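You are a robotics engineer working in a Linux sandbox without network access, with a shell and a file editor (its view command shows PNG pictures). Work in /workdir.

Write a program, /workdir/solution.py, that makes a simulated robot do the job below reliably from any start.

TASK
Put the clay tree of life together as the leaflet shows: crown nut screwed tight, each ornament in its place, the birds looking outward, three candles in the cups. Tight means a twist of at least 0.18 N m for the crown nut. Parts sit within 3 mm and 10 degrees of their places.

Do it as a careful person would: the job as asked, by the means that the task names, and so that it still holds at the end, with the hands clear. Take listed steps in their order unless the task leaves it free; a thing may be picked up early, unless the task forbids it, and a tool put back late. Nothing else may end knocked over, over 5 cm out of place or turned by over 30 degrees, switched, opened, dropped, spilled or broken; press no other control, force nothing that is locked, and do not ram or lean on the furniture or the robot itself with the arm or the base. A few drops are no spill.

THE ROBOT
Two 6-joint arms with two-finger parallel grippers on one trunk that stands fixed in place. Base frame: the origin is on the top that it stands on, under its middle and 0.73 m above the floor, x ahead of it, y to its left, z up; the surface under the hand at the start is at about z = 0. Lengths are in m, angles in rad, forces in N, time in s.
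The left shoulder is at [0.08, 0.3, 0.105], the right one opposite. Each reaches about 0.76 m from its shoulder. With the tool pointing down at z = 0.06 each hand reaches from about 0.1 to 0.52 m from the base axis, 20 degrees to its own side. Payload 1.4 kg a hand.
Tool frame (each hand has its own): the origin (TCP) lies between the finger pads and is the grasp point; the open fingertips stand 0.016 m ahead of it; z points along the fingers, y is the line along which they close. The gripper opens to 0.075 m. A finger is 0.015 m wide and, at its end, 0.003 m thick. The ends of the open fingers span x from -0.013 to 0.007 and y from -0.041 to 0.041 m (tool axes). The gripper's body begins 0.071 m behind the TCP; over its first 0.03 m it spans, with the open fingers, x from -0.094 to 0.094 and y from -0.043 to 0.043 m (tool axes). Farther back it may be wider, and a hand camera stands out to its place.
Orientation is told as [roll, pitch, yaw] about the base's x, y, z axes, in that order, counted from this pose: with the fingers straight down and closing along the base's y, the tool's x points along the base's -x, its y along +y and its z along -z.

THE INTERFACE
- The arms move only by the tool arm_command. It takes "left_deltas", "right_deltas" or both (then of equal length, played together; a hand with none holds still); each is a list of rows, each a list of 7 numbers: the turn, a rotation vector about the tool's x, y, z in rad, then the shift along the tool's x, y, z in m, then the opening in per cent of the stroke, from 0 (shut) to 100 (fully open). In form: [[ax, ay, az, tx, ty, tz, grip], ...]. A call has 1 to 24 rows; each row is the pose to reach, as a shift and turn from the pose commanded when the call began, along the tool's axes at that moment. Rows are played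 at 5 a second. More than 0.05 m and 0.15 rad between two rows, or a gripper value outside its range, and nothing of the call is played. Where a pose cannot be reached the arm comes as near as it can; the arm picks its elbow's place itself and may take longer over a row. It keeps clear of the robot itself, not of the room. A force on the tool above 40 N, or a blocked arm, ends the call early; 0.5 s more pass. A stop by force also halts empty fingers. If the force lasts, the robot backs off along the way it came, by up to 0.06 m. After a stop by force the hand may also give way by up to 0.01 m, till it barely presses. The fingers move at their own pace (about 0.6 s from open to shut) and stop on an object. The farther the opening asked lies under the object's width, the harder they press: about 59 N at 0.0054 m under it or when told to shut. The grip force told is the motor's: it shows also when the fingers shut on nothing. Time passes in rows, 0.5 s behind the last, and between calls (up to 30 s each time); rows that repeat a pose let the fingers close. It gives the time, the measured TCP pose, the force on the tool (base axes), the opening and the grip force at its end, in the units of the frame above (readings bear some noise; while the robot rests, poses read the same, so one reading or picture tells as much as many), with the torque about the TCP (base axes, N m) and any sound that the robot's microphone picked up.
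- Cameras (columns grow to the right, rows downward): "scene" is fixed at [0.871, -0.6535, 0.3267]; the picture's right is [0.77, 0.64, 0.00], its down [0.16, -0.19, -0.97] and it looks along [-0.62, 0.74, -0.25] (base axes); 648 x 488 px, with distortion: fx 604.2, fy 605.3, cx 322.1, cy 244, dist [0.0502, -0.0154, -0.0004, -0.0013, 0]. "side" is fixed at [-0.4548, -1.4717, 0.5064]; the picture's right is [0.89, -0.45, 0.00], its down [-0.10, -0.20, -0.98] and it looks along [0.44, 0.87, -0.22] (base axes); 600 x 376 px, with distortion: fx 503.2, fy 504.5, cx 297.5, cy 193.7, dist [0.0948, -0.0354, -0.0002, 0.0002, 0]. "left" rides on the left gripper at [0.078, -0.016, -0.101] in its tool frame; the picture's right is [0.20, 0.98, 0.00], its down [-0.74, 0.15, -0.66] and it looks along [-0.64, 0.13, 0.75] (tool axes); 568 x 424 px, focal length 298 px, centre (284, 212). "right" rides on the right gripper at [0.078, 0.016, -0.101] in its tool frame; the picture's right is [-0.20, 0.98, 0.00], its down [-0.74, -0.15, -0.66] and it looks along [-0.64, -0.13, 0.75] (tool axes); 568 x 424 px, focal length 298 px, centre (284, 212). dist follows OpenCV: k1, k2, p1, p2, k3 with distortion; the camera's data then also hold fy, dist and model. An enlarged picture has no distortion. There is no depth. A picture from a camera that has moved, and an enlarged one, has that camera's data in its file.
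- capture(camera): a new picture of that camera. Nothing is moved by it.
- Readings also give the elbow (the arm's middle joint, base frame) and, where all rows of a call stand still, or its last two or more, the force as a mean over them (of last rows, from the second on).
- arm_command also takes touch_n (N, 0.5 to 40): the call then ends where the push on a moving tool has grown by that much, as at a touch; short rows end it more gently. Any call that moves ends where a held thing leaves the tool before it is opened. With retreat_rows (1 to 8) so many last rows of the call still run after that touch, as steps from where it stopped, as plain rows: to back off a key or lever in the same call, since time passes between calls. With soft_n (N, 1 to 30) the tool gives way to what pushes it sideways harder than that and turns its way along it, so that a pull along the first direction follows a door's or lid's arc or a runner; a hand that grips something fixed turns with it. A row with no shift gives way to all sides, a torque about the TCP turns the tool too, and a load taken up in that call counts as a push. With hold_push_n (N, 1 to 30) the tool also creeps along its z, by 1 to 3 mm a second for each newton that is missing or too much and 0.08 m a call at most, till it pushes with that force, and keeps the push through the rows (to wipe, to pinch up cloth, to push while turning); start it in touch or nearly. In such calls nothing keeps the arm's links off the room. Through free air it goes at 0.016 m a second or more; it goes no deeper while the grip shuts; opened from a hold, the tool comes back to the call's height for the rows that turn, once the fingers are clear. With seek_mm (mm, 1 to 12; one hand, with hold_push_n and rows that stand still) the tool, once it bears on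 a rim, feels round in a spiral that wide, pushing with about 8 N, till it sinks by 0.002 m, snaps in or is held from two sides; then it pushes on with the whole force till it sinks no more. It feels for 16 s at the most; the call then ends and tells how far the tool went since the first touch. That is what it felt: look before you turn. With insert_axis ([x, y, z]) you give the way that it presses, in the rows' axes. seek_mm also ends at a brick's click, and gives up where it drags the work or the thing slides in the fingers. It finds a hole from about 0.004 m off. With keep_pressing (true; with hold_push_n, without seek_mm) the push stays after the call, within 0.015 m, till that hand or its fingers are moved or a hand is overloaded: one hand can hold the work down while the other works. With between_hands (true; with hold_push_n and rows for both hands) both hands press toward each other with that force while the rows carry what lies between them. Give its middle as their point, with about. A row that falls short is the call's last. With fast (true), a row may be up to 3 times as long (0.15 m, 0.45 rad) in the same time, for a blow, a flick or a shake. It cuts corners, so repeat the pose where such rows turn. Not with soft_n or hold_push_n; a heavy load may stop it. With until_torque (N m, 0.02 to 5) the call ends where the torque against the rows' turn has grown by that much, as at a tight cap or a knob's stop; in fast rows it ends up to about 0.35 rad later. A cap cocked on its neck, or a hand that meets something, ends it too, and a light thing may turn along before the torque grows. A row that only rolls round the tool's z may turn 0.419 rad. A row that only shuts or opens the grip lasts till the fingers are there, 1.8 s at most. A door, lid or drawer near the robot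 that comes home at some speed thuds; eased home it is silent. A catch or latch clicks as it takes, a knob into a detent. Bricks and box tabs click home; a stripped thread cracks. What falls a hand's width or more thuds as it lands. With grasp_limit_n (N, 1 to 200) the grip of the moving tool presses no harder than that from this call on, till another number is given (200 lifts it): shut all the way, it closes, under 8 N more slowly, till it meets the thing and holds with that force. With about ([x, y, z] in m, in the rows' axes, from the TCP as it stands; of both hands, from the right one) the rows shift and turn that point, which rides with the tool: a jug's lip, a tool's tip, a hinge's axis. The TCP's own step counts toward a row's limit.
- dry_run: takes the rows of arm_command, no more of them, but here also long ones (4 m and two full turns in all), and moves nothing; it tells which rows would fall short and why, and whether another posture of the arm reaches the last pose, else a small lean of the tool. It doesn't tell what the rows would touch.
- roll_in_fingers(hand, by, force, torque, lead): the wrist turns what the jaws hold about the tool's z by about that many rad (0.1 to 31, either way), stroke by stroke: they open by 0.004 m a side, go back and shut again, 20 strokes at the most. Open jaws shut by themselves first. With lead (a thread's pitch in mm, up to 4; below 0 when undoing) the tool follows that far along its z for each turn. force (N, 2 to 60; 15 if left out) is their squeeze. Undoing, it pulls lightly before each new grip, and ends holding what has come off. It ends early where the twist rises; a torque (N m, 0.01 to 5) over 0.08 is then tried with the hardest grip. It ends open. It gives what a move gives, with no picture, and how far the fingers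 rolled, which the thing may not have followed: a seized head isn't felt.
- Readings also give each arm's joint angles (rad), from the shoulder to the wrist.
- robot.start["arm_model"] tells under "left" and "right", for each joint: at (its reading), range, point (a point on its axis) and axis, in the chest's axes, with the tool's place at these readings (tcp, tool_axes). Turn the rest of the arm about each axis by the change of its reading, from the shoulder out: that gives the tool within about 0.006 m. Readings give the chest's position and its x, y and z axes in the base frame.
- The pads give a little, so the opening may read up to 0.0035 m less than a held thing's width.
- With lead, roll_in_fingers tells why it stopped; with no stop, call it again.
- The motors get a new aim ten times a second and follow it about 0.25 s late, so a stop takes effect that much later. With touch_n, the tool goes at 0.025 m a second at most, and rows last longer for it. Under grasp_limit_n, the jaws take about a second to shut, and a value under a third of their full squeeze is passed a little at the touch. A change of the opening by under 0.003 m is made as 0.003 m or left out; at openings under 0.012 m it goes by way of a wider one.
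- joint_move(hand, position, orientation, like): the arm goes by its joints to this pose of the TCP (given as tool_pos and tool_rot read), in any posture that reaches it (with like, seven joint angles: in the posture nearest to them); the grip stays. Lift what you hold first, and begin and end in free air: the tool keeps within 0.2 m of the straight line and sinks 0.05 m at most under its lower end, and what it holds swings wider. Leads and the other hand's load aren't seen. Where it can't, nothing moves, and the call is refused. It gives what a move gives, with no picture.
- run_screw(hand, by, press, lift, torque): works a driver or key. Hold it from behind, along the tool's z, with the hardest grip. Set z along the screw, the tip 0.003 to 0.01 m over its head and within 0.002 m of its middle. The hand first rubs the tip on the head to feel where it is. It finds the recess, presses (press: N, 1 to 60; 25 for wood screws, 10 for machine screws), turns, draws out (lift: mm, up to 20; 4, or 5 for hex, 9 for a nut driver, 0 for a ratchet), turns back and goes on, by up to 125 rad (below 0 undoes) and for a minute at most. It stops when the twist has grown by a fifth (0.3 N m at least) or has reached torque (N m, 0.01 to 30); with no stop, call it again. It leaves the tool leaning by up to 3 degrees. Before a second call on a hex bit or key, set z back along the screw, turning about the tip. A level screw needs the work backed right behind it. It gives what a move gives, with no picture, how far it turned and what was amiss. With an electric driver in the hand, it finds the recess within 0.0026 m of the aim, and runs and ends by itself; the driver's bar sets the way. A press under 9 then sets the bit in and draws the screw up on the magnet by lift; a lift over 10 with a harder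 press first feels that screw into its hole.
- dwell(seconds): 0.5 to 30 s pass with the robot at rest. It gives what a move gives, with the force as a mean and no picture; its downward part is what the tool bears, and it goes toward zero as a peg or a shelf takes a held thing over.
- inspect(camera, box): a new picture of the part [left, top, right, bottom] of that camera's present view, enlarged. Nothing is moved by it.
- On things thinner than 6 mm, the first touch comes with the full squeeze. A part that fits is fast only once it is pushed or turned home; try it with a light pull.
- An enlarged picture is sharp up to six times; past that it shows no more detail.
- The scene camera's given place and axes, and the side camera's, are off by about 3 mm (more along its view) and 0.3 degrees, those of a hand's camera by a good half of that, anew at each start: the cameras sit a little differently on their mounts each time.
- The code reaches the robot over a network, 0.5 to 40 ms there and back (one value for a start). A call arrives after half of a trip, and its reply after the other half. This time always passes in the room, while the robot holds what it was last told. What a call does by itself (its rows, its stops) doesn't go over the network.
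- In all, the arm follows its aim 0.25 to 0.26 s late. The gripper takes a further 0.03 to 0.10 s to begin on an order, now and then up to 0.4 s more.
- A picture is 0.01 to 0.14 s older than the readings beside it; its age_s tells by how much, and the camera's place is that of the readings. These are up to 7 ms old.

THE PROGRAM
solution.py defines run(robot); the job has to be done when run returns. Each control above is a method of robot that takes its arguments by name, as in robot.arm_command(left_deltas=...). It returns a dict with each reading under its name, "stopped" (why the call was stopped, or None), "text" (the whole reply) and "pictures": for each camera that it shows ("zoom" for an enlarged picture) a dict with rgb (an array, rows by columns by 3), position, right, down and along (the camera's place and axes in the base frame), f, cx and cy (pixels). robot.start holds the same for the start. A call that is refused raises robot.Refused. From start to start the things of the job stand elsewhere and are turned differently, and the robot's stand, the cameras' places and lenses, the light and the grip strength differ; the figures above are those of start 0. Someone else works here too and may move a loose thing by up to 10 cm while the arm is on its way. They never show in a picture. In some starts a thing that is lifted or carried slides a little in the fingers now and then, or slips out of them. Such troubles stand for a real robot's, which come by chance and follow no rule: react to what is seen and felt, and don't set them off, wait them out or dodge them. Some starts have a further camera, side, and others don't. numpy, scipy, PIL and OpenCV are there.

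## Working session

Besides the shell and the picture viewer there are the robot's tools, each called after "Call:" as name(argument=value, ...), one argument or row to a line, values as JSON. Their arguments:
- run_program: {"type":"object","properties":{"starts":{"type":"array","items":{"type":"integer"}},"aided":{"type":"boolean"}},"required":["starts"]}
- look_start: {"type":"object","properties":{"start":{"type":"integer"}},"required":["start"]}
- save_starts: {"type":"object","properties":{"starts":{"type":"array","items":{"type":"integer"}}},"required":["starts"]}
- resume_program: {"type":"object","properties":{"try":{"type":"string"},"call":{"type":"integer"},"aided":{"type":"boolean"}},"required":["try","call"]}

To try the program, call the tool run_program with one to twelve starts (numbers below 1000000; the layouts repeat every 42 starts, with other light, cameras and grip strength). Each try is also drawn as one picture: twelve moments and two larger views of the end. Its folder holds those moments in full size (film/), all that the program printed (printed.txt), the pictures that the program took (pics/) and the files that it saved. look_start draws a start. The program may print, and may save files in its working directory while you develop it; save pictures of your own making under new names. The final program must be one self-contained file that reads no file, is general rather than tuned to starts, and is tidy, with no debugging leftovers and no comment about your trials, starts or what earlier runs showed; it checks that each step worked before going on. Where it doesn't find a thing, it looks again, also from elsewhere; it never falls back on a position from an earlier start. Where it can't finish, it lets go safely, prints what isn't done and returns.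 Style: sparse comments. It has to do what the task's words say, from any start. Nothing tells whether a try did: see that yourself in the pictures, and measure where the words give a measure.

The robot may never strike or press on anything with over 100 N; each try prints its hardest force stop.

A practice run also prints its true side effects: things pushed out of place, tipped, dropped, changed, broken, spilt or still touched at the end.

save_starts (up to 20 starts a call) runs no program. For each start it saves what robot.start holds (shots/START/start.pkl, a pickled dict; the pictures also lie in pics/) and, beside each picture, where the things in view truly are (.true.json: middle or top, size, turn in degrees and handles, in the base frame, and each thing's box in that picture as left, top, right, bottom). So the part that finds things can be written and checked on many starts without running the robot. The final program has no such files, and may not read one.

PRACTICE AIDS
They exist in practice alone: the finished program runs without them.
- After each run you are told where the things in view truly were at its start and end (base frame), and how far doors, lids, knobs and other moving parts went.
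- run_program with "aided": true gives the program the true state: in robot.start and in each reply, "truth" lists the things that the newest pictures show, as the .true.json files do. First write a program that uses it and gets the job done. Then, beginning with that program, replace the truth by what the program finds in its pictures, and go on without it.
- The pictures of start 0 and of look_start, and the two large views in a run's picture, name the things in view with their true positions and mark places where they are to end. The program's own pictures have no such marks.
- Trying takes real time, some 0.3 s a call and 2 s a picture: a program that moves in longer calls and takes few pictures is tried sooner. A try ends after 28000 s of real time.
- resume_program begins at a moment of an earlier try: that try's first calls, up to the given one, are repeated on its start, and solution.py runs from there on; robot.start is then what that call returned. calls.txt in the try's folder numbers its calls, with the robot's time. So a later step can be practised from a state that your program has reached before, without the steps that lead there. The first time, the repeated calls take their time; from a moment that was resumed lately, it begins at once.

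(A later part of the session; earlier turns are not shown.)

```bash
cd /workdir && ls && wc -l src/*.py && cat tools/build.py && grep -n "^[A-Z]\|!!" runs/041_start122/log.txt | head -100
```

```text
pics
runs
shots
solution.py
src
start0
tmp
tools
   174 src/a_geom.py
   163 src/b_shapes.py
   397 src/c_vision.py
   241 src/d_world.py
   206 src/e_arm.py
   136 src/f_plan.py
   390 src/g_eyes.py
   455 src/h_hands.py
   367 src/i_job.py
  2529 total
#!/usr/bin/env python
"""build.py [script.py [state.pkl]] -> solution.py (final form without arguments)"""
import sys,glob,base64,zlib
src=''.join(open(f).read() for f in sorted(glob.glob('/workdir/src/?_*.py')))
if len(sys.argv)>1:
    src+=open('/workdir/tools/harness.py').read()
    src+='\nSTATE = %r\n'%(base64.b64encode(zlib.compress(open(sys.argv[2],'rb').read())).decode() if len(sys.argv)>2 else None)
    src+=open(sys.argv[1]).read()
compile(src,'solution.py','exec')
open('/workdir/solution.py','w').write(src); print(src.count('\n'),'lines')
1:BEGIN foot [call 2 t 0 real 6]
99:STAND_FOOT foot [call 129 t 201 real 308]
101:FILL foot [call 129 t 201 real 321]
115:STAND_FOOT foot [call 148 t 236 real 354]
131:FILL front left pomegranate [call 167 t 283 real 393]
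161:FILL front right pomegranate [call 198 t 319 real 437]
195:FILL back left cactus [call 228 t 355 real 487]
225:FILL back right cactus [call 259 t 394 real 538]
242:FILL back right cactus [call 281 t 434 real 593]
272:FILL long bough [call 309 t 477 real 651]
305:FILL pink flower [call 341 t 515 real 703]
339:FILL orange flower [call 375 t 560 real 762]
373:FILL bead [call 407 t 600 real 811]
408:FILL short bough [call 438 t 635 real 854]
443:FILL crown nut [call 469 t 670 real 905]
474:SCREW crown nut [call 497 t 703 real 950]
728:FILL teal bird [call 696 t 1026 real 1569]
730:   !! REACH 698 left hand out of reach, approached as far as the arm can: row 10 (row 10: the arm would meet the robot's body; short by 0.004 m and 0.035 rad)
731:  !! TROUBLE Trouble the arm was stopped ['take', '__enter__', 'hand_at', 'visit', 'travel', 'follow_up'] [call 698 t 1044 real 1592]
732:RECOVER teal bird [call 698 t 1044 real 1592]
737:FILL teal bird [call 707 t 1056 real 1606]
740:   !! REACH 711 right hand out of reach, approached as far as the arm can: row 3 (row 3: the arm would meet the robot's body; short by 0.005 m and 0.0 rad)
742:  !! TROUBLE Trouble the arm was stopped ['carry', 'take', '__enter__', 'hand_at', 'follow_up'] [call 712 t 1076 real 1630]
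743:RECOVER teal bird [call 714 t 1078 real 1631]
747:FILL teal bird [call 722 t 1091 real 1645]
752:  !! TROUBLE Trouble the fingers did not close as they should ['fill', 'carry', 'take', 'pinch', 'pinch'] [call 732 t 1125 real 1680]
754:RECOVER teal bird [call 734 t 1127 real 1682]
759:FILL teal bird [call 743 t 1140 real 1698]
762:  !! TROUBLE Trouble the teal bird is not where it was ['carry', 'take', '__enter__', 'hand_at', 'locate'] [call 746 t 1165 real 1727]
763:RECOVER teal bird [call 746 t 1165 real 1727]
772:FILL teal bird [call 762 t 1194 real 1756]
775:   !! REACH 768 left hand out of reach, approached as far as the arm can: row 2 (row 2: the arm would meet the robot's body; short by 0.004 m and 0.0 rad)
777:  !! TROUBLE Trouble the arm was stopped ['carry', 'take', '__enter__', 'hand_at', 'follow_up'] [call 769 t 1220 real 1786]
778:RECOVER teal bird [call 771 t 1222 real 1788]
783:FILL teal bird [call 780 t 1235 real 1804]
800:FILL teal bird [call 806 t 1292 real 1868]
830:STRAIGHTEN teal bird [call 834 t 1328 real 1919]
840:FILL yellow bird [call 850 t 1352 real 1949]
870:STRAIGHTEN yellow bird [call 880 t 1385 real 1993]
880:FILL top candle [call 896 t 1410 real 2023]
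914:FILL left candle [call 927 t 1447 real 2076]
948:FILL right candle [call 960 t 1485 real 2135]
978:REVIEW foot [call 989 t 1521 real 2184]
```

```bash
cd /workdir && python tools/build.py && sed -n 1,740p solution.py | head -c 29500
```

```text
2529 lines
import copy
import itertools
from collections import Counter, namedtuple
from contextlib import contextmanager, suppress

import cv2
import numpy as np
from numpy.linalg import inv
from scipy.linalg import block_diag
from scipy.ndimage import distance_transform_edt
from scipy.optimize import least_squares
from scipy.sparse.csgraph import dijkstra
from scipy.spatial import ConvexHull
from scipy.spatial.distance import cdist
from scipy.spatial.transform import Rotation

MM = 1e-3
DEG = np.pi / 180
EX, EY, EZ = np.eye(3)
CORNERS = np.array(list(itertools.product((-1, 1), repeat=3)))
DOWN = np.diag([-1.0, 1.0, -1.0])
HANDS = ("left", "right")


# ---------------------------------------------------------------- geometry

def unit(v):
    v = np.asarray(v, float)
    return v / np.maximum(np.linalg.norm(v, axis=-1, keepdims=True), 1e-12)


def norm(v):
    return float(np.linalg.norm(v))


def wrap(a):
    return (a + np.pi) % (2 * np.pi) - np.pi


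def turn(v):
    return cv2.Rodrigues(np.asarray(v, float))[0]


def turn_of(R):
    return Rotation.from_matrix(R).as_rotvec()


def spin(axis, a):
    """Rotation matrices about a coordinate axis; a may be an array."""
    a = np.asarray(a, float)
    R = np.zeros(a.shape + (3, 3))
    i, j = (axis + 1) % 3, (axis + 2) % 3
    R[..., axis, axis] = 1
    R[..., i, i] = R[..., j, j] = np.cos(a)
    R[..., j, i] = np.sin(a)
    R[..., i, j] = -np.sin(a)
    return R


def pose(R=None, p=None):
    R = np.eye(3) if R is None else np.asarray(R)
    T = np.zeros(R.shape[:-2] + (4, 4))
    T[..., :3, :3] = R
    T[..., 3, 3] = 1
    if p is not None:
        T[..., :3, 3] = p
    return T


def apply(T, X):
    return np.asarray(X) @ np.swapaxes(T[..., :3, :3], -1, -2) + (T[..., None, :3, 3] if T.ndim > 2 else T[:3, 3])


def shifted(T, d):
    T = T.copy()
    T[..., :3, 3] += d
    return T


def nudged(T, x, about=None):
    """T turned by x[:3] about a point (its own origin if none), then shifted by x[3:]."""
    c = T[:3, 3] if about is None else about
    R = turn(x[:3])
    return pose(R, c - R @ c + x[3:]) @ T


def gap(A, B):
    """The nudge that takes A to B."""
    return np.r_[turn_of(B[:3, :3] @ A[:3, :3].T), B[:3, 3] - A[:3, 3]]


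def swing(a, b):
    """The least rotation that takes direction a to direction b."""
    axis = np.cross(a, b)
    if norm(axis) < 1e-9:
        axis = np.cross(a, EX if abs(a[0]) < 0.9 else EY)
    return turn(unit(axis) * np.arccos(np.clip(unit(a) @ unit(b), -1, 1)))


def angle(a, b):
    return float(np.arccos(np.clip(unit(a) @ unit(b), -1, 1)))


def heading(T):
    return np.arctan2(T[..., 1, 0], T[..., 0, 0])


def swivelled(T, a, about=None):
    """T turned about an upright axis."""
    return nudged(T, np.r_[0, 0, a, 0, 0, 0], about)


def levelled(T, middle):
    """The upright pose on the table that has T's heading and its middle over the same spot."""
    return pose(spin(2, heading(T)), apply(T, middle) * [1, 1, 0])


# ---------------------------------------------------------------- arm kinematics
# Joints are counted alike for both arms: yaw, shoulder, elbow, wrist pitch, wrist side tilt, roll.

SIDE = {"left": 1.0, "right": -1.0}
BASE = {"left": np.array([0.06, 0.3, 0.0]), "right": np.array([0.06, -0.3, 0.0])}
SHOULDER = np.array([0.02, 0.0, 0.105])
UPPER_ARM, FOREARM, WRIST_DROP = 0.264, np.array([0.245, 0.0, 0.06]), 0.074
WRIST_TO_TCP = np.array([0.044, 0.0, 0.1663])
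JOINT_LOW = np.array([-2.58, -1.536, 0.035, -1.536, -1.536, -2.059])
JOINT_HIGH = np.array([2.58, 2.059, 3.054, 1.536, 1.536, 2.059])


def joints_to_reading(hand, q):
    s = SIDE[hand]
    return [float(v) for v in (-s * q[0], q[1], 0.0, q[2], q[3], s * q[4] + np.pi / 2, s * q[5])]


def chain(hand, q):
    """Tool pose, a point on each joint's axis, and the axes; q may hold many postures."""
    q = np.asarray(q, float)
    yaw = spin(2, q[..., 0])
    shoulder = BASE[hand] + yaw @ SHOULDER
    elbow = shoulder + yaw @ spin(1, q[..., 1]) @ (UPPER_ARM * EZ)
    knuckle = elbow + yaw @ spin(1, q[..., 1] + q[..., 2] - np.pi / 2) @ FOREARM
    pitch = yaw @ spin(1, q[..., 1] + q[..., 2] + q[..., 3] - np.pi)
    wrist = knuckle - WRIST_DROP * pitch[..., 2]
    side = pitch @ spin(0, q[..., 4])
    R = side @ spin(2, q[..., 5]) @ DOWN
    points = np.stack([BASE[hand] + 0 * wrist, shoulder, elbow, knuckle, wrist, wrist], -2)
    axes = np.stack([yaw[..., 2], yaw[..., 1], yaw[..., 1], yaw[..., 1], pitch[..., 0], side[..., 2]], -2)
    return pose(R, wrist + R @ WRIST_TO_TCP), points, axes


def forward(hand, q):
    return chain(hand, q)[0]


def inverse(hand, T):
    """Joints for tool poses, and how far (rad) they stay inside the joints' ranges; below 0 is out of reach."""
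    R = T[..., :3, :3]
    w = T[..., :3, 3] - R @ WRIST_TO_TCP - BASE[hand]
    yaw = np.arctan2(w[..., 1], w[..., 0])
    M = spin(2, -yaw) @ R @ DOWN
    side = np.arcsin(np.clip(-M[..., 1, 2], -1, 1))
    pitch = np.arctan2(M[..., 0, 2], M[..., 2, 2])
    roll = np.arctan2(M[..., 1, 0], M[..., 1, 1])
    r = np.hypot(w[..., 0], w[..., 1]) + WRIST_DROP * np.sin(pitch) - SHOULDER[0]
    z = w[..., 2] + WRIST_DROP * np.cos(pitch) - SHOULDER[2]
    fore = norm(FOREARM)
    c = (r * r + z * z - UPPER_ARM ** 2 - fore ** 2) / (2 * UPPER_ARM * fore)
    bend = np.arccos(np.clip(c, -1, 1))
    shoulder = np.arctan2(r, z) - np.arctan2(fore * np.sin(bend), UPPER_ARM + fore * np.cos(bend))
    elbow = bend + np.arctan2(FOREARM[2], FOREARM[0])
    q = np.stack([yaw, shoulder, elbow, wrap(pitch + np.pi - shoulder - elbow), side, roll], -1)
    room = np.minimum(q - JOINT_LOW, JOINT_HIGH - q).min(-1)
    room = np.minimum(room, np.where(c < 1, bend - 0.35, -c))
    return q, np.minimum(room, 5 * (np.hypot(w[..., 0], w[..., 1]) - 0.07))


# ---------------------------------------------------------------- shapes
# A shape is a list of convex pieces of one colour each. Sizes are in mm; z runs up from a part's lowest point.

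BLUE, PINK, GREEN, RED, ORANGE, YELLOW, TEAL, PURPLE, WOOD, GREY, DARK, METAL = range(12)


class Piece:
    def __init__(self, colour, points):
        hull = ConvexHull(np.asarray(points, float) * MM)
        self.colour = colour
        self.points = hull.points[hull.vertices]
        self.planes = np.unique(hull.equations.round(7), axis=0)


def lathe(colour, profile, x=0.0, y=0.0, sides=32):
    a = np.arange(sides) * 2 * np.pi / sides
    return Piece(colour, [(x + r * np.cos(t), y + r * np.sin(t), z) for r, z in profile for t in a])


def slab(colour, outline, y0, y1):
    return Piece(colour, [(x, y, z) for x, z in outline for y in (y0, y1)])


def block(colour, xs, ys, zs):
    return Piece(colour, list(itertools.product(xs, ys, zs)))


def rod(colour, a, b, r, end=None, sides=16):
    """A round bar between two points of the xz plane, of radius r, or from r to end."""
    a, b = np.array([a[0], 0, a[1]], float), np.array([b[0], 0, b[1]], float)
    t = np.arange(sides)[:, None] * 2 * np.pi / sides
    ring = np.cos(t) * EY + np.sin(t) * np.cross(EY, unit(b - a))
    return Piece(colour, np.vstack([a + r * ring, b + (r if end is None else end) * ring]))


def bevelled(colour, outline, half, bevel):
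    outline = np.array(outline, float)
    inner = outline - bevel * unit(outline - outline.mean(0))
    layers = ((outline, half - bevel), (0.7 * outline + 0.3 * inner, half - 0.3 * bevel), (inner, half))
    return Piece(colour, [(x, s * y, z) for ring, y in layers for x, z in ring for s in (-1, 1)])


def lobes(colour, count, profile, width):
    """Ribs round the z axis; the profile gives their crests."""
    top = max(r for r, _ in profile)
    t = np.radians([-80, -50, -25, 0, 25, 50, 80])
    lobe = [((top - width + width * np.cos(a)) * r / top, width * np.sin(a) * r / top, z) for r, z in profile for a in t]
    lobe = np.array(lobe + [(0, 0, profile[0][1]), (0, 0, profile[-1][1])])
    return [Piece(colour, lobe @ spin(2, 2 * np.pi * k / count).T) for k in range(count)]


def disc(x, z, r, sides=12):
    return [(x + r * np.cos(a), z + r * np.sin(a)) for a in np.arange(sides) * 2 * np.pi / sides]


def leaf(x, z, slope, length, width):
    along, across = np.array([np.cos(slope), np.sin(slope)]), np.array([-np.sin(slope), np.cos(slope)])
    rim = ((-1, 0), (-0.25, 0.95), (0.15, 0.95), (1, 0), (0.15, -0.95), (-0.25, -0.95))
    return [(x, z) + along * length * s + across * width * t for s, t in rim]


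def pin():
    return lathe(METAL, [(1.7, 0), (2.5, 0.9), (2.5, 15)], sides=16)


def socket(x, y, top):
    return lathe(GREEN, [(7.35, top - 19.5), (7.35, top)], x, y)


def foot():
    return [lathe(BLUE, [(73.1, 0), (74, 13), (72.7, 15.3), (40.1, 18.3)], sides=64),
            lathe(PINK, [(40.1, 18.3), (22.9, 25.4)], sides=48), lathe(PINK, [(22.9, 25.4), (16, 43.2)]),
            lathe(PINK, [(16, 43.2), (17.1, 51)]), block(DARK, (-4.5, 4.5), (-2.8, 2.8), (51, 139)),
            lathe(METAL, [(3, 139), (3, 149)], sides=16),
            *(socket(x, y, 36.9) for x in (-36, 36) for y in (-41, 41))]


def bough(path, leaves, extras):
    half = [rod(BLUE, a, b, 6.8) for a, b in zip(path, path[1:])] + extras
    half += [slab(GREEN, leaf(x, z, -26 * DEG, 10.8, 4.8), s * 5.5, s * 7.8) for x, z in leaves for s in (-1, 1)]
    hub = [lathe(BLUE, [(14.8, 0), (17.85, 5), (17.85, 21.1), (14.8, 26)]), block(METAL, (-5.4, 5.4), (-3.6, 3.6), (25, 26.05))]
    return hub + half + [Piece(p.colour, p.points * [-1, 1, 1] / MM) for p in half]


def long_bough():
    crest = [slab(GREEN, leaf(48 + 23.8 * np.sin(a), 31 + 23.8 * np.cos(a), np.pi / 2 - a, 7.9, 4.7), -1.8, 1.8)
             for a in np.radians([-35, 0, 35])]
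    extras = [bevelled(BLUE, disc(48, 31, 18.1), 3.2, 2.5), slab(RED, disc(48, 31, 4.3), -4.2, 4.2), socket(90, 0, 33.8),
              lathe(YELLOW, [(7.5, 32.5), (15, 36.8)], 135), lathe(YELLOW, [(15.05, 36.8), (15.05, 53.3), (14.1, 54)], 135), *crest]
    path = [(10, 14.8), (45.5, 7.6), (116, 7.6), (131, 15.3), (135, 22), (135, 32.5)]
    return bough(path, [(42.2, 8.7), (66.1, 8), (115, 8)], extras)


def short_bough():
    return bough([(10, 14), (36.5, 8.8), (49.6, 10.5), (52, 16), (52, 22)], [(34.2, 9.6)], [socket(52, 0, 41.5)])


def pomegranate():
    return [pin(), lathe(RED, [(6.2, 14.9), (12.7, 19), (14, 21.6), (14, 31.8), (12.4, 34.8), (4, 40)]),
            lathe(YELLOW, [(3.9, 40), (5.65, 44.1)], sides=12)]


def cactus():
    return [pin(), *lobes(GREEN, 12, [(8.4, 15.2), (12.5, 19.3), (12.5, 43.5), (10.55, 47.25), (4.1, 51)], 2.5),
            lathe(PINK, [(3.45, 51), (5.05, 54.2)], sides=10)]


def flower(colour):
    return [pin(), lathe(colour, [(7, 15.3), (7, 21)]),
            *lobes(colour, 8, [(13.1, 21), (15.3, 22.5), (15.3, 30.9), (14.2, 32)], 4.35),
            lathe(GREY, [(5.9, 32), (5.1, 34.1), (2.5, 35.4)], sides=16)]


def bird(colour):
    body = [(-8, 19.8), (7.3, 19), (11.8, 21.5), (14.25, 26.5), (15, 29.5), (11.6, 35.6), (4.2, 37.1), (-9.8, 34.9), (-11.9, 31.8)]
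    wing = [(-9.3, 31.1), (1.8, 33.1), (5.7, 30.7), (7.1, 28.6), (6.4, 25.9), (2.4, 23), (-0.9, 23.3)]
    return [pin(), lathe(colour, [(7, 15), (7, 20)]), bevelled(colour, body, 7, 3),
            bevelled(colour, [(-9.8, 26.4), (-7.2, 34.1), (-19.25, 45.9), (-24.55, 39)], 4.2, 1),
            lathe(colour, [(5.5, 34.7), (6.95, 36.6), (6.95, 43.15), (5.5, 45.4), (1.5, 47.4)], 10, sides=20),
            rod(ORANGE, (16, 41), (24.1, 41), 2.85, 0.3, sides=10), slab(GREY, wing, -7.2, 7.2)]


def candle():
    return [lathe(PURPLE, [(8.5, 0), (9, 0.5), (9, 61.8), (2.8, 68)])]


def bead():
    return [lathe(ORANGE, [(14, 0), (17.5, 8), (17.5, 28), (14, 36)])]


def nut():
    return [lathe(PINK, [(12, 0), (12, 12.5)]), lathe(YELLOW, [(11, 12.5), (15, 16.8)]),
            lathe(YELLOW, [(15.05, 16.8), (15.05, 33.3), (14.1, 34)])]


def finger(side):
    """A little oversize, in the tool's frame, with the inner face at y = 0."""
    cuts = [(17.5, -7, 7.5, 3.7), (-16, -32, 9.5, 8), (-32, -47, 11, 13.5), (-50, -90, 13.5, 24), (-62, -96, 15, 30)]
    return [Piece(DARK, [(x, side * y, z) for z, x0, x1, thick in pair for x in (x0, x1) for y in (0, thick)])
            for pair in zip(cuts, cuts[1:])]


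def palm():
    return [block(DARK, (-97, 5), (-52, 52), (-85, -61))]


def leaflet():
    return [slab(GREY, [(0, 0), (205, 0), (152, 260), (148, 260)], -211, 211)]


def rack(x, y):
    return [block(WOOD, (-x, x), (-y, y), (0, 20))]


def arm_mount():
    plate = [(-100, 0), (100, 0), (100, 22), (45, 70), (-45, 70), (-100, 22)]
    return [Piece(DARK, [(x, y, z) for x in (-37, 37) for y, z in plate]), lathe(DARK, [(45, 0), (45, 70), (55, 80), (55, 145)], sides=12)]


def pole():
    return [lathe(DARK, [(57, 0), (57, 105)], sides=12), lathe(DARK, [(32, 105), (32, 600)], sides=12)]


# ---------------------------------------------------------------- pictures

# Typical (red - green, green - blue) of each colour, as shares of the brightest channel.
TINTS = {BLUE: [(-0.1, -0.5), (-0.06, -0.28), (0.1, -0.25)], PINK: [(0.72, -0.28), (0.42, -0.2), (0.75, -0.13)],
         GREEN: [(-0.5, 0.52), (-0.28, 0.3), (-0.22, 0.52)], RED: [(0.73, 0.04), (0.48, 0.03), (0.73, 0.09)],
         ORANGE: [(0.62, 0.25), (0.5, 0.24)], YELLOW: [(0.05, 0.65), (0.02, 0.5), (0.2, 0.52), (0.35, 0.48), (0.48, 0.42)],
         TEAL: [(-0.58, -0.03), (-0.33, 0.0)], PURPLE: [(0.37, -0.54), (0.36, -0.38)],
         WOOD: [(0.32, 0.25), (0.22, 0.29), (0.1, 0.28), (0.25, 0.17)], GREY: [(0, 0), (0.1, 0.1), (-0.12, 0.08), (0.17, 0.03)]}


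def tint_table():
    """For each hue and saturation, how far it belongs to each colour."""
    grid = np.stack(np.meshgrid(*[np.linspace(-1, 1, 129)] * 2, indexing="ij"), -1)
    far = np.stack([((grid[..., None, :] - np.array(TINTS[c])) ** 2).sum(-1).min(-1) for c in sorted(TINTS)], -1)
    like = np.exp(-(far - far.min(-1, keepdims=True)) / 0.008)
    return (like / like.sum(-1, keepdims=True)).astype(np.float32)


def likeness_table():
    """How well one colour may pass for another in shade or glare; the last row is for no colour."""
    table = np.diag(np.arange(METAL + 2) < WOOD).astype(float)
    for a, b, share in ((ORANGE, YELLOW, 0.5), (ORANGE, RED, 0.5), (PINK, RED, 0.5), (GREEN, TEAL, 0.3), (BLUE, PURPLE, 0.3)):
        table[a, b] = table[b, a] = share
    return table


TINT_TABLE, ALIKE = tint_table(), likeness_table()


def tint(rgb, wood=(255, 1.0)):
    """Indices into the tint table. Bright orange pales to the colour of wood, but stays redder than wood as bright."""
    top = rgb.max(-1) + 3
    red, yellow = ((rgb[..., k] - rgb[..., k + 1]) / top for k in (0, 1))
    pale = (top > wood[0]) & (red > wood[1] + 0.055 - 0.001 * (top - wood[0])) & (red < 0.56) & (np.abs(yellow - 0.28) < 0.14)
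    return tuple((64 * np.where(pale, orange, v) + 64.5).astype(int) for v, orange in zip((red, yellow), TINTS[ORANGE][0]))


def wood_tone(rgb):
    """The usual brightness of the wood in a picture, and its redness at that brightness."""
    wood = rgb[TINT_TABLE[tint(rgb)][..., WOOD] > 0.5]
    if len(wood) < 200:
        return 255, 1.0
    level = np.sort(wood[:, 0])[len(wood) // 2]
    wood = wood[np.abs(wood[:, 0] - level) < 8]
    return max(level, 170), max(np.percentile(1 - wood[:, 1] / wood[:, 0], 80), 0.11)


def membership(rgb, colour, wood):
    """How far pixels (floats) are of this colour, from 0 to 1."""
    a, b = tint(rgb, wood)
    share = TINT_TABLE[a, b, np.minimum(colour, GREY)]
    return np.where(colour == DARK, np.clip((95 - rgb.max(-1)) / 30, 0, 1) * TINT_TABLE[a, b, WOOD:].sum(-1), share)


class View:
    """A picture with its camera. Slack is how far (m) things may show off their true places."""
    hands = []

    def __init__(self, picture):
        self.rgb = np.asarray(picture["rgb"], np.float32)
        self.wood = wood_tone(self.rgb[::6, ::6])
        axes = np.array([picture[k] for k in ("right", "down", "along")]).T
        self.pose, self.slack = pose(Rotation.from_matrix(axes).as_matrix(), picture["position"]), 5e-5
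        self.f = float(picture["f"])
        self.centre = np.array([picture["cx"], picture["cy"]], float)
        self.size = np.array(self.rgb.shape[1::-1])

    def pixels(self, X):
        """Where points of the camera's frame show."""
        return self.centre + self.f * X[..., :2] / np.maximum(X[..., 2:], 1e-3)

    def project(self, X):
        return self.pixels(apply(inv(self.pose), X))

    def rays(self, uv):
        return np.concatenate([(uv - self.centre) / self.f, np.ones(uv.shape[:-1] + (1,))], -1)

    def direction(self, uv):
        return unit(self.rays(uv) @ self.pose[:3, :3].T)

    def scale(self, X):
        """Pixels to the metre at a point."""
        return self.f / max(apply(inv(self.pose), X)[2], 0.06)

    def holds(self, uv, border=2):
        return ((uv > border) & (uv < self.size - border)).all(-1)

    def sample(self, uv):
        at = (uv - 0.5).astype(np.float32)
        return cv2.remap(self.rgb, at[..., 0], at[..., 1], cv2.INTER_LINEAR, borderMode=cv2.BORDER_REPLICATE)


class Outline:
    """One piece as a camera sees it."""

    def __init__(self, view, piece, T):
        X = apply(T, piece.points)
        self.colour = piece.colour
        self.whole = X[:, 2].min() > 0.01
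        uv = view.pixels(X)
        self.low, self.high = uv.min(0), uv.max(0)
        self.shown = X[:, 2].max() > 0.01 and (self.high > 0).all() and (self.low < view.size).all()
        if self.shown:
            order = cv2.convexHull(uv.astype(np.float32), returnPoints=False)[:, 0]
            self.corners, self.polygon = X[order], uv[order]
            normals = piece.planes[:, :3] @ T[:3, :3].T
            offset = piece.planes[:, 3] - normals @ T[:3, 3]
            nearness = -normals / np.where(offset == 0, 1e-9, offset)[:, None]
            self.front, self.back = nearness[offset > 0].T, nearness[offset <= 0].T
            self.shown = self.front.size > 0

    def samples(self, step):
        edges = np.roll(self.polygon, -1, 0) - self.polygon
        length = np.linalg.norm(edges, axis=1)
        ends = np.cumsum(length)
        at = np.arange(step / 2, ends[-1], step)
        k = np.searchsorted(ends, at)
        part = 1 - (ends[k] - at) / length[k]
        X = self.corners[k] + part[:, None] * (self.corners[(k + 1) % len(ends)] - self.corners[k])
        return X, edges[k, ::-1] * [1, -1] / length[k, None]


def outlines(view, shape, T):
    T = inv(view.pose) @ T
    return [o for o in (Outline(view, piece, T) for piece in shape) if o.shown]


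def first_hit(view, shown, uv):
    """Which of the outlines each pixel shows, or -1."""
    rays = view.rays(uv)
    nearest, who = np.zeros(len(uv)), np.full(len(uv), -1)
    for k, o in enumerate(shown):
        i = np.flatnonzero(((uv >= o.low) & (uv <= o.high)).all(1))
        if len(i):
            w = (rays[i] @ o.front).min(1)
            hit = (w > nearest[i]) & (w > (rays[i] @ o.back).max(1))
            nearest[i[hit]], who[i[hit]] = w[hit], k
    return who


def contour(view, shape, T, others, step):
    """Points of the shape's visible colour borders: place in the camera's frame, outward normal, both colours."""
    own = outlines(view, shape, T)
    parts = [(*o.samples(step), k) for k, o in enumerate(own) if o.whole]
    if not parts:
        return np.zeros((0, 3)), np.zeros((0, 2)), np.zeros(0, int), np.zeros(0, int)
    X, n = np.vstack([p[0] for p in parts]), np.vstack([p[1] for p in parts])
    owner = np.concatenate([np.full(len(p[0]), p[2]) for p in parts])
    keep = view.holds(view.pixels(X), 4)
    X, n, owner = X[keep], n[keep], owner[keep]
    uv = view.pixels(X)
    shown = own + others
    colours = np.array([o.colour for o in shown] + [-1])
    inner, outer, beyond = first_hit(view, shown, np.vstack([uv - 0.3 * n, uv + 0.7 * n, uv + 3 * n])).reshape(3, -1)
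    keep = (inner == owner) & (colours[outer] != colours[owner]) & (colours[beyond] == colours[outer])
    return X[keep], n[keep], colours[owner[keep]], colours[outer[keep]]


def joint_edges(strength, t, n):
    """Of the edges along each normal, keeps those that one common shift explains."""
    shifts = np.stack(np.meshgrid(t[1:-1], t[1:-1]), -1).reshape(-1, 2)
    shifts = shifts[np.linalg.norm(shifts, axis=1) <= t[-1]]
    k = np.round((n @ shifts.T - t[0]) / (t[1] - t[0])).astype(int)
    total = np.take_along_axis(strength, k, 1).sum(0) * (1 - 0.3 * (shifts ** 2).sum(1) / t[-1] ** 2)
    return strength * (np.abs(np.arange(len(t)) - k[:, [np.argmax(total)]]) <= 2)


def find_borders(view, uv, n, inside, outside, reach, near):
    """How far along each normal the border truly lies, and how clear it is (0 to 1).
    Metal has no colour of its own, so its borders count only where they are known to be near."""
    stride = max(1.0, reach / 14)
    half = int(np.ceil(reach / stride)) + 4
    t = np.arange(-half, half + 1) * stride
    rgb = view.sample(uv[:, None] + t[:, None] * n[:, None])
    own = membership(rgb, inside[:, None], view.wood)
    known = (outside >= 0) & (outside < WOOD) & (inside >= GREY)
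    own[known] = 1 - membership(rgb[known], outside[known, None], view.wood)
    sums = np.cumsum(own, 1)
    drop = (2 * sums[:, 3:-3] - sums[:, :-6] - sums[:, 6:]) / 3
    mids = t[3:-3] + stride / 2
    change = np.linalg.norm(rgb[:, 5:-1] + rgb[:, 4:-2] - rgb[:, 3:-3] - rgb[:, 2:-4], axis=2) / 2
    metal = inside == METAL
    drop[metal] = joint_edges(np.minimum(change[metal] / 40, 0.8), t[3:-3], n[metal]) if near and metal.any() else 0
    k = np.argmax(drop * (1 - 0.4 * (mids / t[-1]) ** 2), 1)
    rows = np.arange(len(uv))
    at, clear = mids[k], drop[rows, k]
    if stride == 1:
        fine = np.arange(-3.5, 3.6, 0.5)
        rgb = view.sample(uv[:, None] + (at[:, None] + fine)[..., None] * n[:, None])
        slope = ((rgb[:, 2:] - rgb[:, :-2]) ** 2).sum(2) ** 0.5
        j = 1 + np.argmax((slope * np.exp(-(fine[1:-1] / 3) ** 2))[:, 1:-1], 1)
        a, b, c = slope[rows, j - 1], slope[rows, j], slope[rows, j + 1]
        at = at + fine[j + 1] + 0.5 * np.clip((c - a) / np.maximum(4 * b - 2 * a - 2 * c, 1e-6), -1, 1)
    return at, np.clip(clear, 0, 1)


def information(turns, shifts, R=np.eye(3), lever=np.zeros(3)):
    """Weights of a belief with these spreads (rad, m) along the axes R; lever leads from its pivot to the thing's middle."""
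    A = block_diag(R.T, R.T)
    A[3:, :3] = R.T @ np.cross(lever, np.eye(3)).T
    A /= np.r_[np.broadcast_to(turns, 3), np.broadcast_to(shifts, 3)][:, None]
    return A.T @ A


class Fit:
    """A shape's pose, refined until its borders lie on those of the pictures.
    Each view may also slip sideways by its slack, and show all borders a little too far out or in."""

    def __init__(self, views, kind, T, belief, others, reaches):
        self.pose, self.slips = T, np.zeros((len(views), 3))
        self.weights, self.score = belief, 0.0
        hidden = [view.hands + [o for s, P in others for o in outlines(view, s, P)] for view in views]
        prior = block_diag(belief, *(np.diag(1 / np.square([v.slack, v.slack, 1.5e-4])) for v in views))
        for reach in reaches:
            matches = [m for k, view in enumerate(views) for m in self.match(k, view, kind, hidden[k], reach)]
            if not matches:
                return
            for _ in range(4):
                c = apply(self.pose, kind.centre)
                J, r, clear, noise, wide = (np.concatenate(v) for v in zip(*[self.errors(c, *m) for m in matches]))
                w = clear ** 2 * (clear > 0.25) / (1 + (r / wide) ** 2) ** 2 / noise ** 2
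                off = np.r_[gap(T, self.pose)[:3], c - apply(T, kind.centre), self.slips.ravel()]
                spread = inv(J.T @ (J * w[:, None]) + prior)
                step = -spread @ (J.T @ (w * r) + prior @ off)
                self.pose, self.slips = nudged(self.pose, step[:6], c), self.slips + step[6:].reshape(-1, 3)
        self.weights = inv(spread[:6, :6])
        self.score = float(np.sum((clear > 0.3) * np.exp(-(r / wide) ** 2)) / (len(r) + 8))

    def match(self, k, view, kind, hidden, reach):
        scale = view.scale(apply(self.pose, kind.centre))
        X, n, inside, outside = contour(view, kind.shape, self.pose, hidden, np.clip(scale * kind.radius / 30, 2, 6))
        if len(X) < 8:
            return []
        near, reach = reach <= 5, max(reach * MM * scale, 2.5)
        uv = view.pixels(X) + scale * self.slips[k, :2]
        at, clear = find_borders(view, uv, n, inside, outside, reach, near)
        slip = np.zeros((len(X), self.slips.size))
        slip[:, 3 * k:3 * k + 3] = scale * np.c_[n, np.ones(len(X))]
        return [(view, apply(inv(self.pose) @ view.pose, X), n, slip, (uv * n).sum(1) + at, clear, reach)]

    def errors(self, c, view, local, n, slip, goal, clear, reach):
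        P = apply(self.pose, local)
        X = apply(inv(view.pose), P)
        g = np.c_[n, -(n * X[:, :2]).sum(1) / X[:, 2]] * (view.f / X[:, 2:]) @ view.pose[:3, :3].T
        r = (view.pixels(X) * n).sum(1) + slip @ self.slips.ravel() - goal
        one = np.ones(len(r))
        return np.c_[np.cross(P - c, g), g, slip], r, clear, one * max(1.5, reach / 3), one * max(1.5, reach / 2)


# ---------------------------------------------------------------- finding things

def painted(view, items, shrink, border=0):
    """The colour that each pixel of a shrunk picture from above should have, or -1; items are shapes with poses."""
    canvas = np.full(view.size[::-1] // shrink + 2 * border, -1, np.int16)
    to_camera = inv(view.pose)
    for piece, X in sorted(((p, apply(T, p.points)) for shape, T in items for p in shape), key=lambda p: p[1][:, 2].max()):
        X = apply(to_camera, X)
        if X[:, 2].min() > 0.01:
            corners = cv2.convexHull(np.round((view.pixels(X) / shrink + border - 0.5) * 8).astype(np.int32))
            cv2.fillConvexPoly(canvas, corners, int(piece.colour), shift=3)
    return canvas


def grown(mask, radius):
    return cv2.distanceTransform((~mask).astype(np.uint8), cv2.DIST_L2, 3) <= radius


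class Patch:
    """Coloured pixels that hang together in a shrunk picture."""

    def __init__(self, view, shrink, colours, covered, mask):
        self.view, self.shrink, self.colours, self.covered, self.mask = view, shrink, colours, covered, mask
        self.pixels = (np.argwhere(mask)[:, ::-1] + 0.5) * shrink
        self.middle = self.pixels.mean(0)
        self.point = meet([view], [self.middle], 0.018)
        self.area = len(self.pixels) * (shrink / view.scale(self.point)) ** 2

    def might_be(self, kind):
        share = ALIKE[kind.colour, self.colours[self.mask]].mean()
        return share > 0.25 and 0.18 < self.area / kind.area < 3.5

    def match(self, kind, T, slip=None):
        """How well a kind in this pose covers the patch, and where its middle then shows.
        It is shifted by the slip (m) if one is given, else onto the patch."""
        canvas, middle = painted(self.view, [(kind.shape, T)], self.shrink, 40), apply(T, kind.centre)
        v, u = np.nonzero(canvas >= 0)
        own, u, v = canvas[v, u], u - 40, v - 40
        shift = np.zeros(2) if slip is None else slip * self.view.scale(middle) / self.shrink
        for again in range(3 * (slip is None), -1, -1):
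            x, y = u + round(shift[0]), v + round(shift[1])
            i = np.flatnonzero((x >= 0) & (y >= 0) & (x < self.mask.shape[1]) & (y < self.mask.shape[0]))
            inside = self.mask[y[i], x[i]].sum()
            i = i[~self.covered[y[i], x[i]] & (own[i] < WOOD)]
            if again and len(i):
                shift = self.middle / self.shrink - 0.5 - [u[i].mean(), v[i].mean()]
        score = ALIKE[own[i], self.colours[y[i], x[i]]].sum() / max(len(i) + len(self.pixels) - inside, 0.6 * len(u), 1)
        return score, self.view.project(middle) + shift * self.shrink


def find_patches(view, known, screens, shrink, scale):
    """The patches that neither known things explain nor screens cover, the largest first.
    A motley patch may be two things, so each of its main colours counts as a patch too."""
    size = view.size // shrink
    rgb = view.rgb[shrink // 2::shrink, shrink // 2::shrink][:size[1], :size[0]]
    colours = np.where(rgb.max(-1) > 28, TINT_TABLE[tint(rgb, view.wood)].argmax(-1), GREY)
    reach, expected = scale * MM / shrink, painted(view, known, shrink)
    covered = grown(painted(view, screens, shrink) >= 0, 2 * reach)
    for colour in range(WOOD):
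        covered |= grown(ALIKE[expected, colour] >= 0.5, 7 * reach) & (colours == colour)
    spare = (colours < WOOD) & ~covered
    spare &= grown(~grown(~spare, max(reach, 1)), 2 * reach + 1)
    count, labels = cv2.connectedComponents(grown(spare, 1.5 * reach).astype(np.uint8))
    found = []
    for mask in (spare & (labels == k) for k in range(1, count)):
        shares = np.bincount(colours[mask], minlength=WOOD) / max(mask.sum(), 1)
        parts = [mask & (colours == c) for c in range(WOOD) if 0.2 < shares[c] < 0.75]
        found += [Patch(view, shrink, colours, covered | mask & ~part, part) for part in [mask] + parts if part.sum() > 12]
    return sorted((p for p in found if p.area > 1e-4), key=lambda p: -p.area)


def meet(views, pixels, height):
    """The point nearest to the pixels' rays; the height only settles what they leave open."""
    A, b = 0.01 * np.outer(EZ, EZ), 0.01 * height * EZ
    for view, uv in zip(views, pixels):
        across = np.eye(3) - np.outer(view.direction(uv), view.direction(uv))
        A, b = A + acro
```

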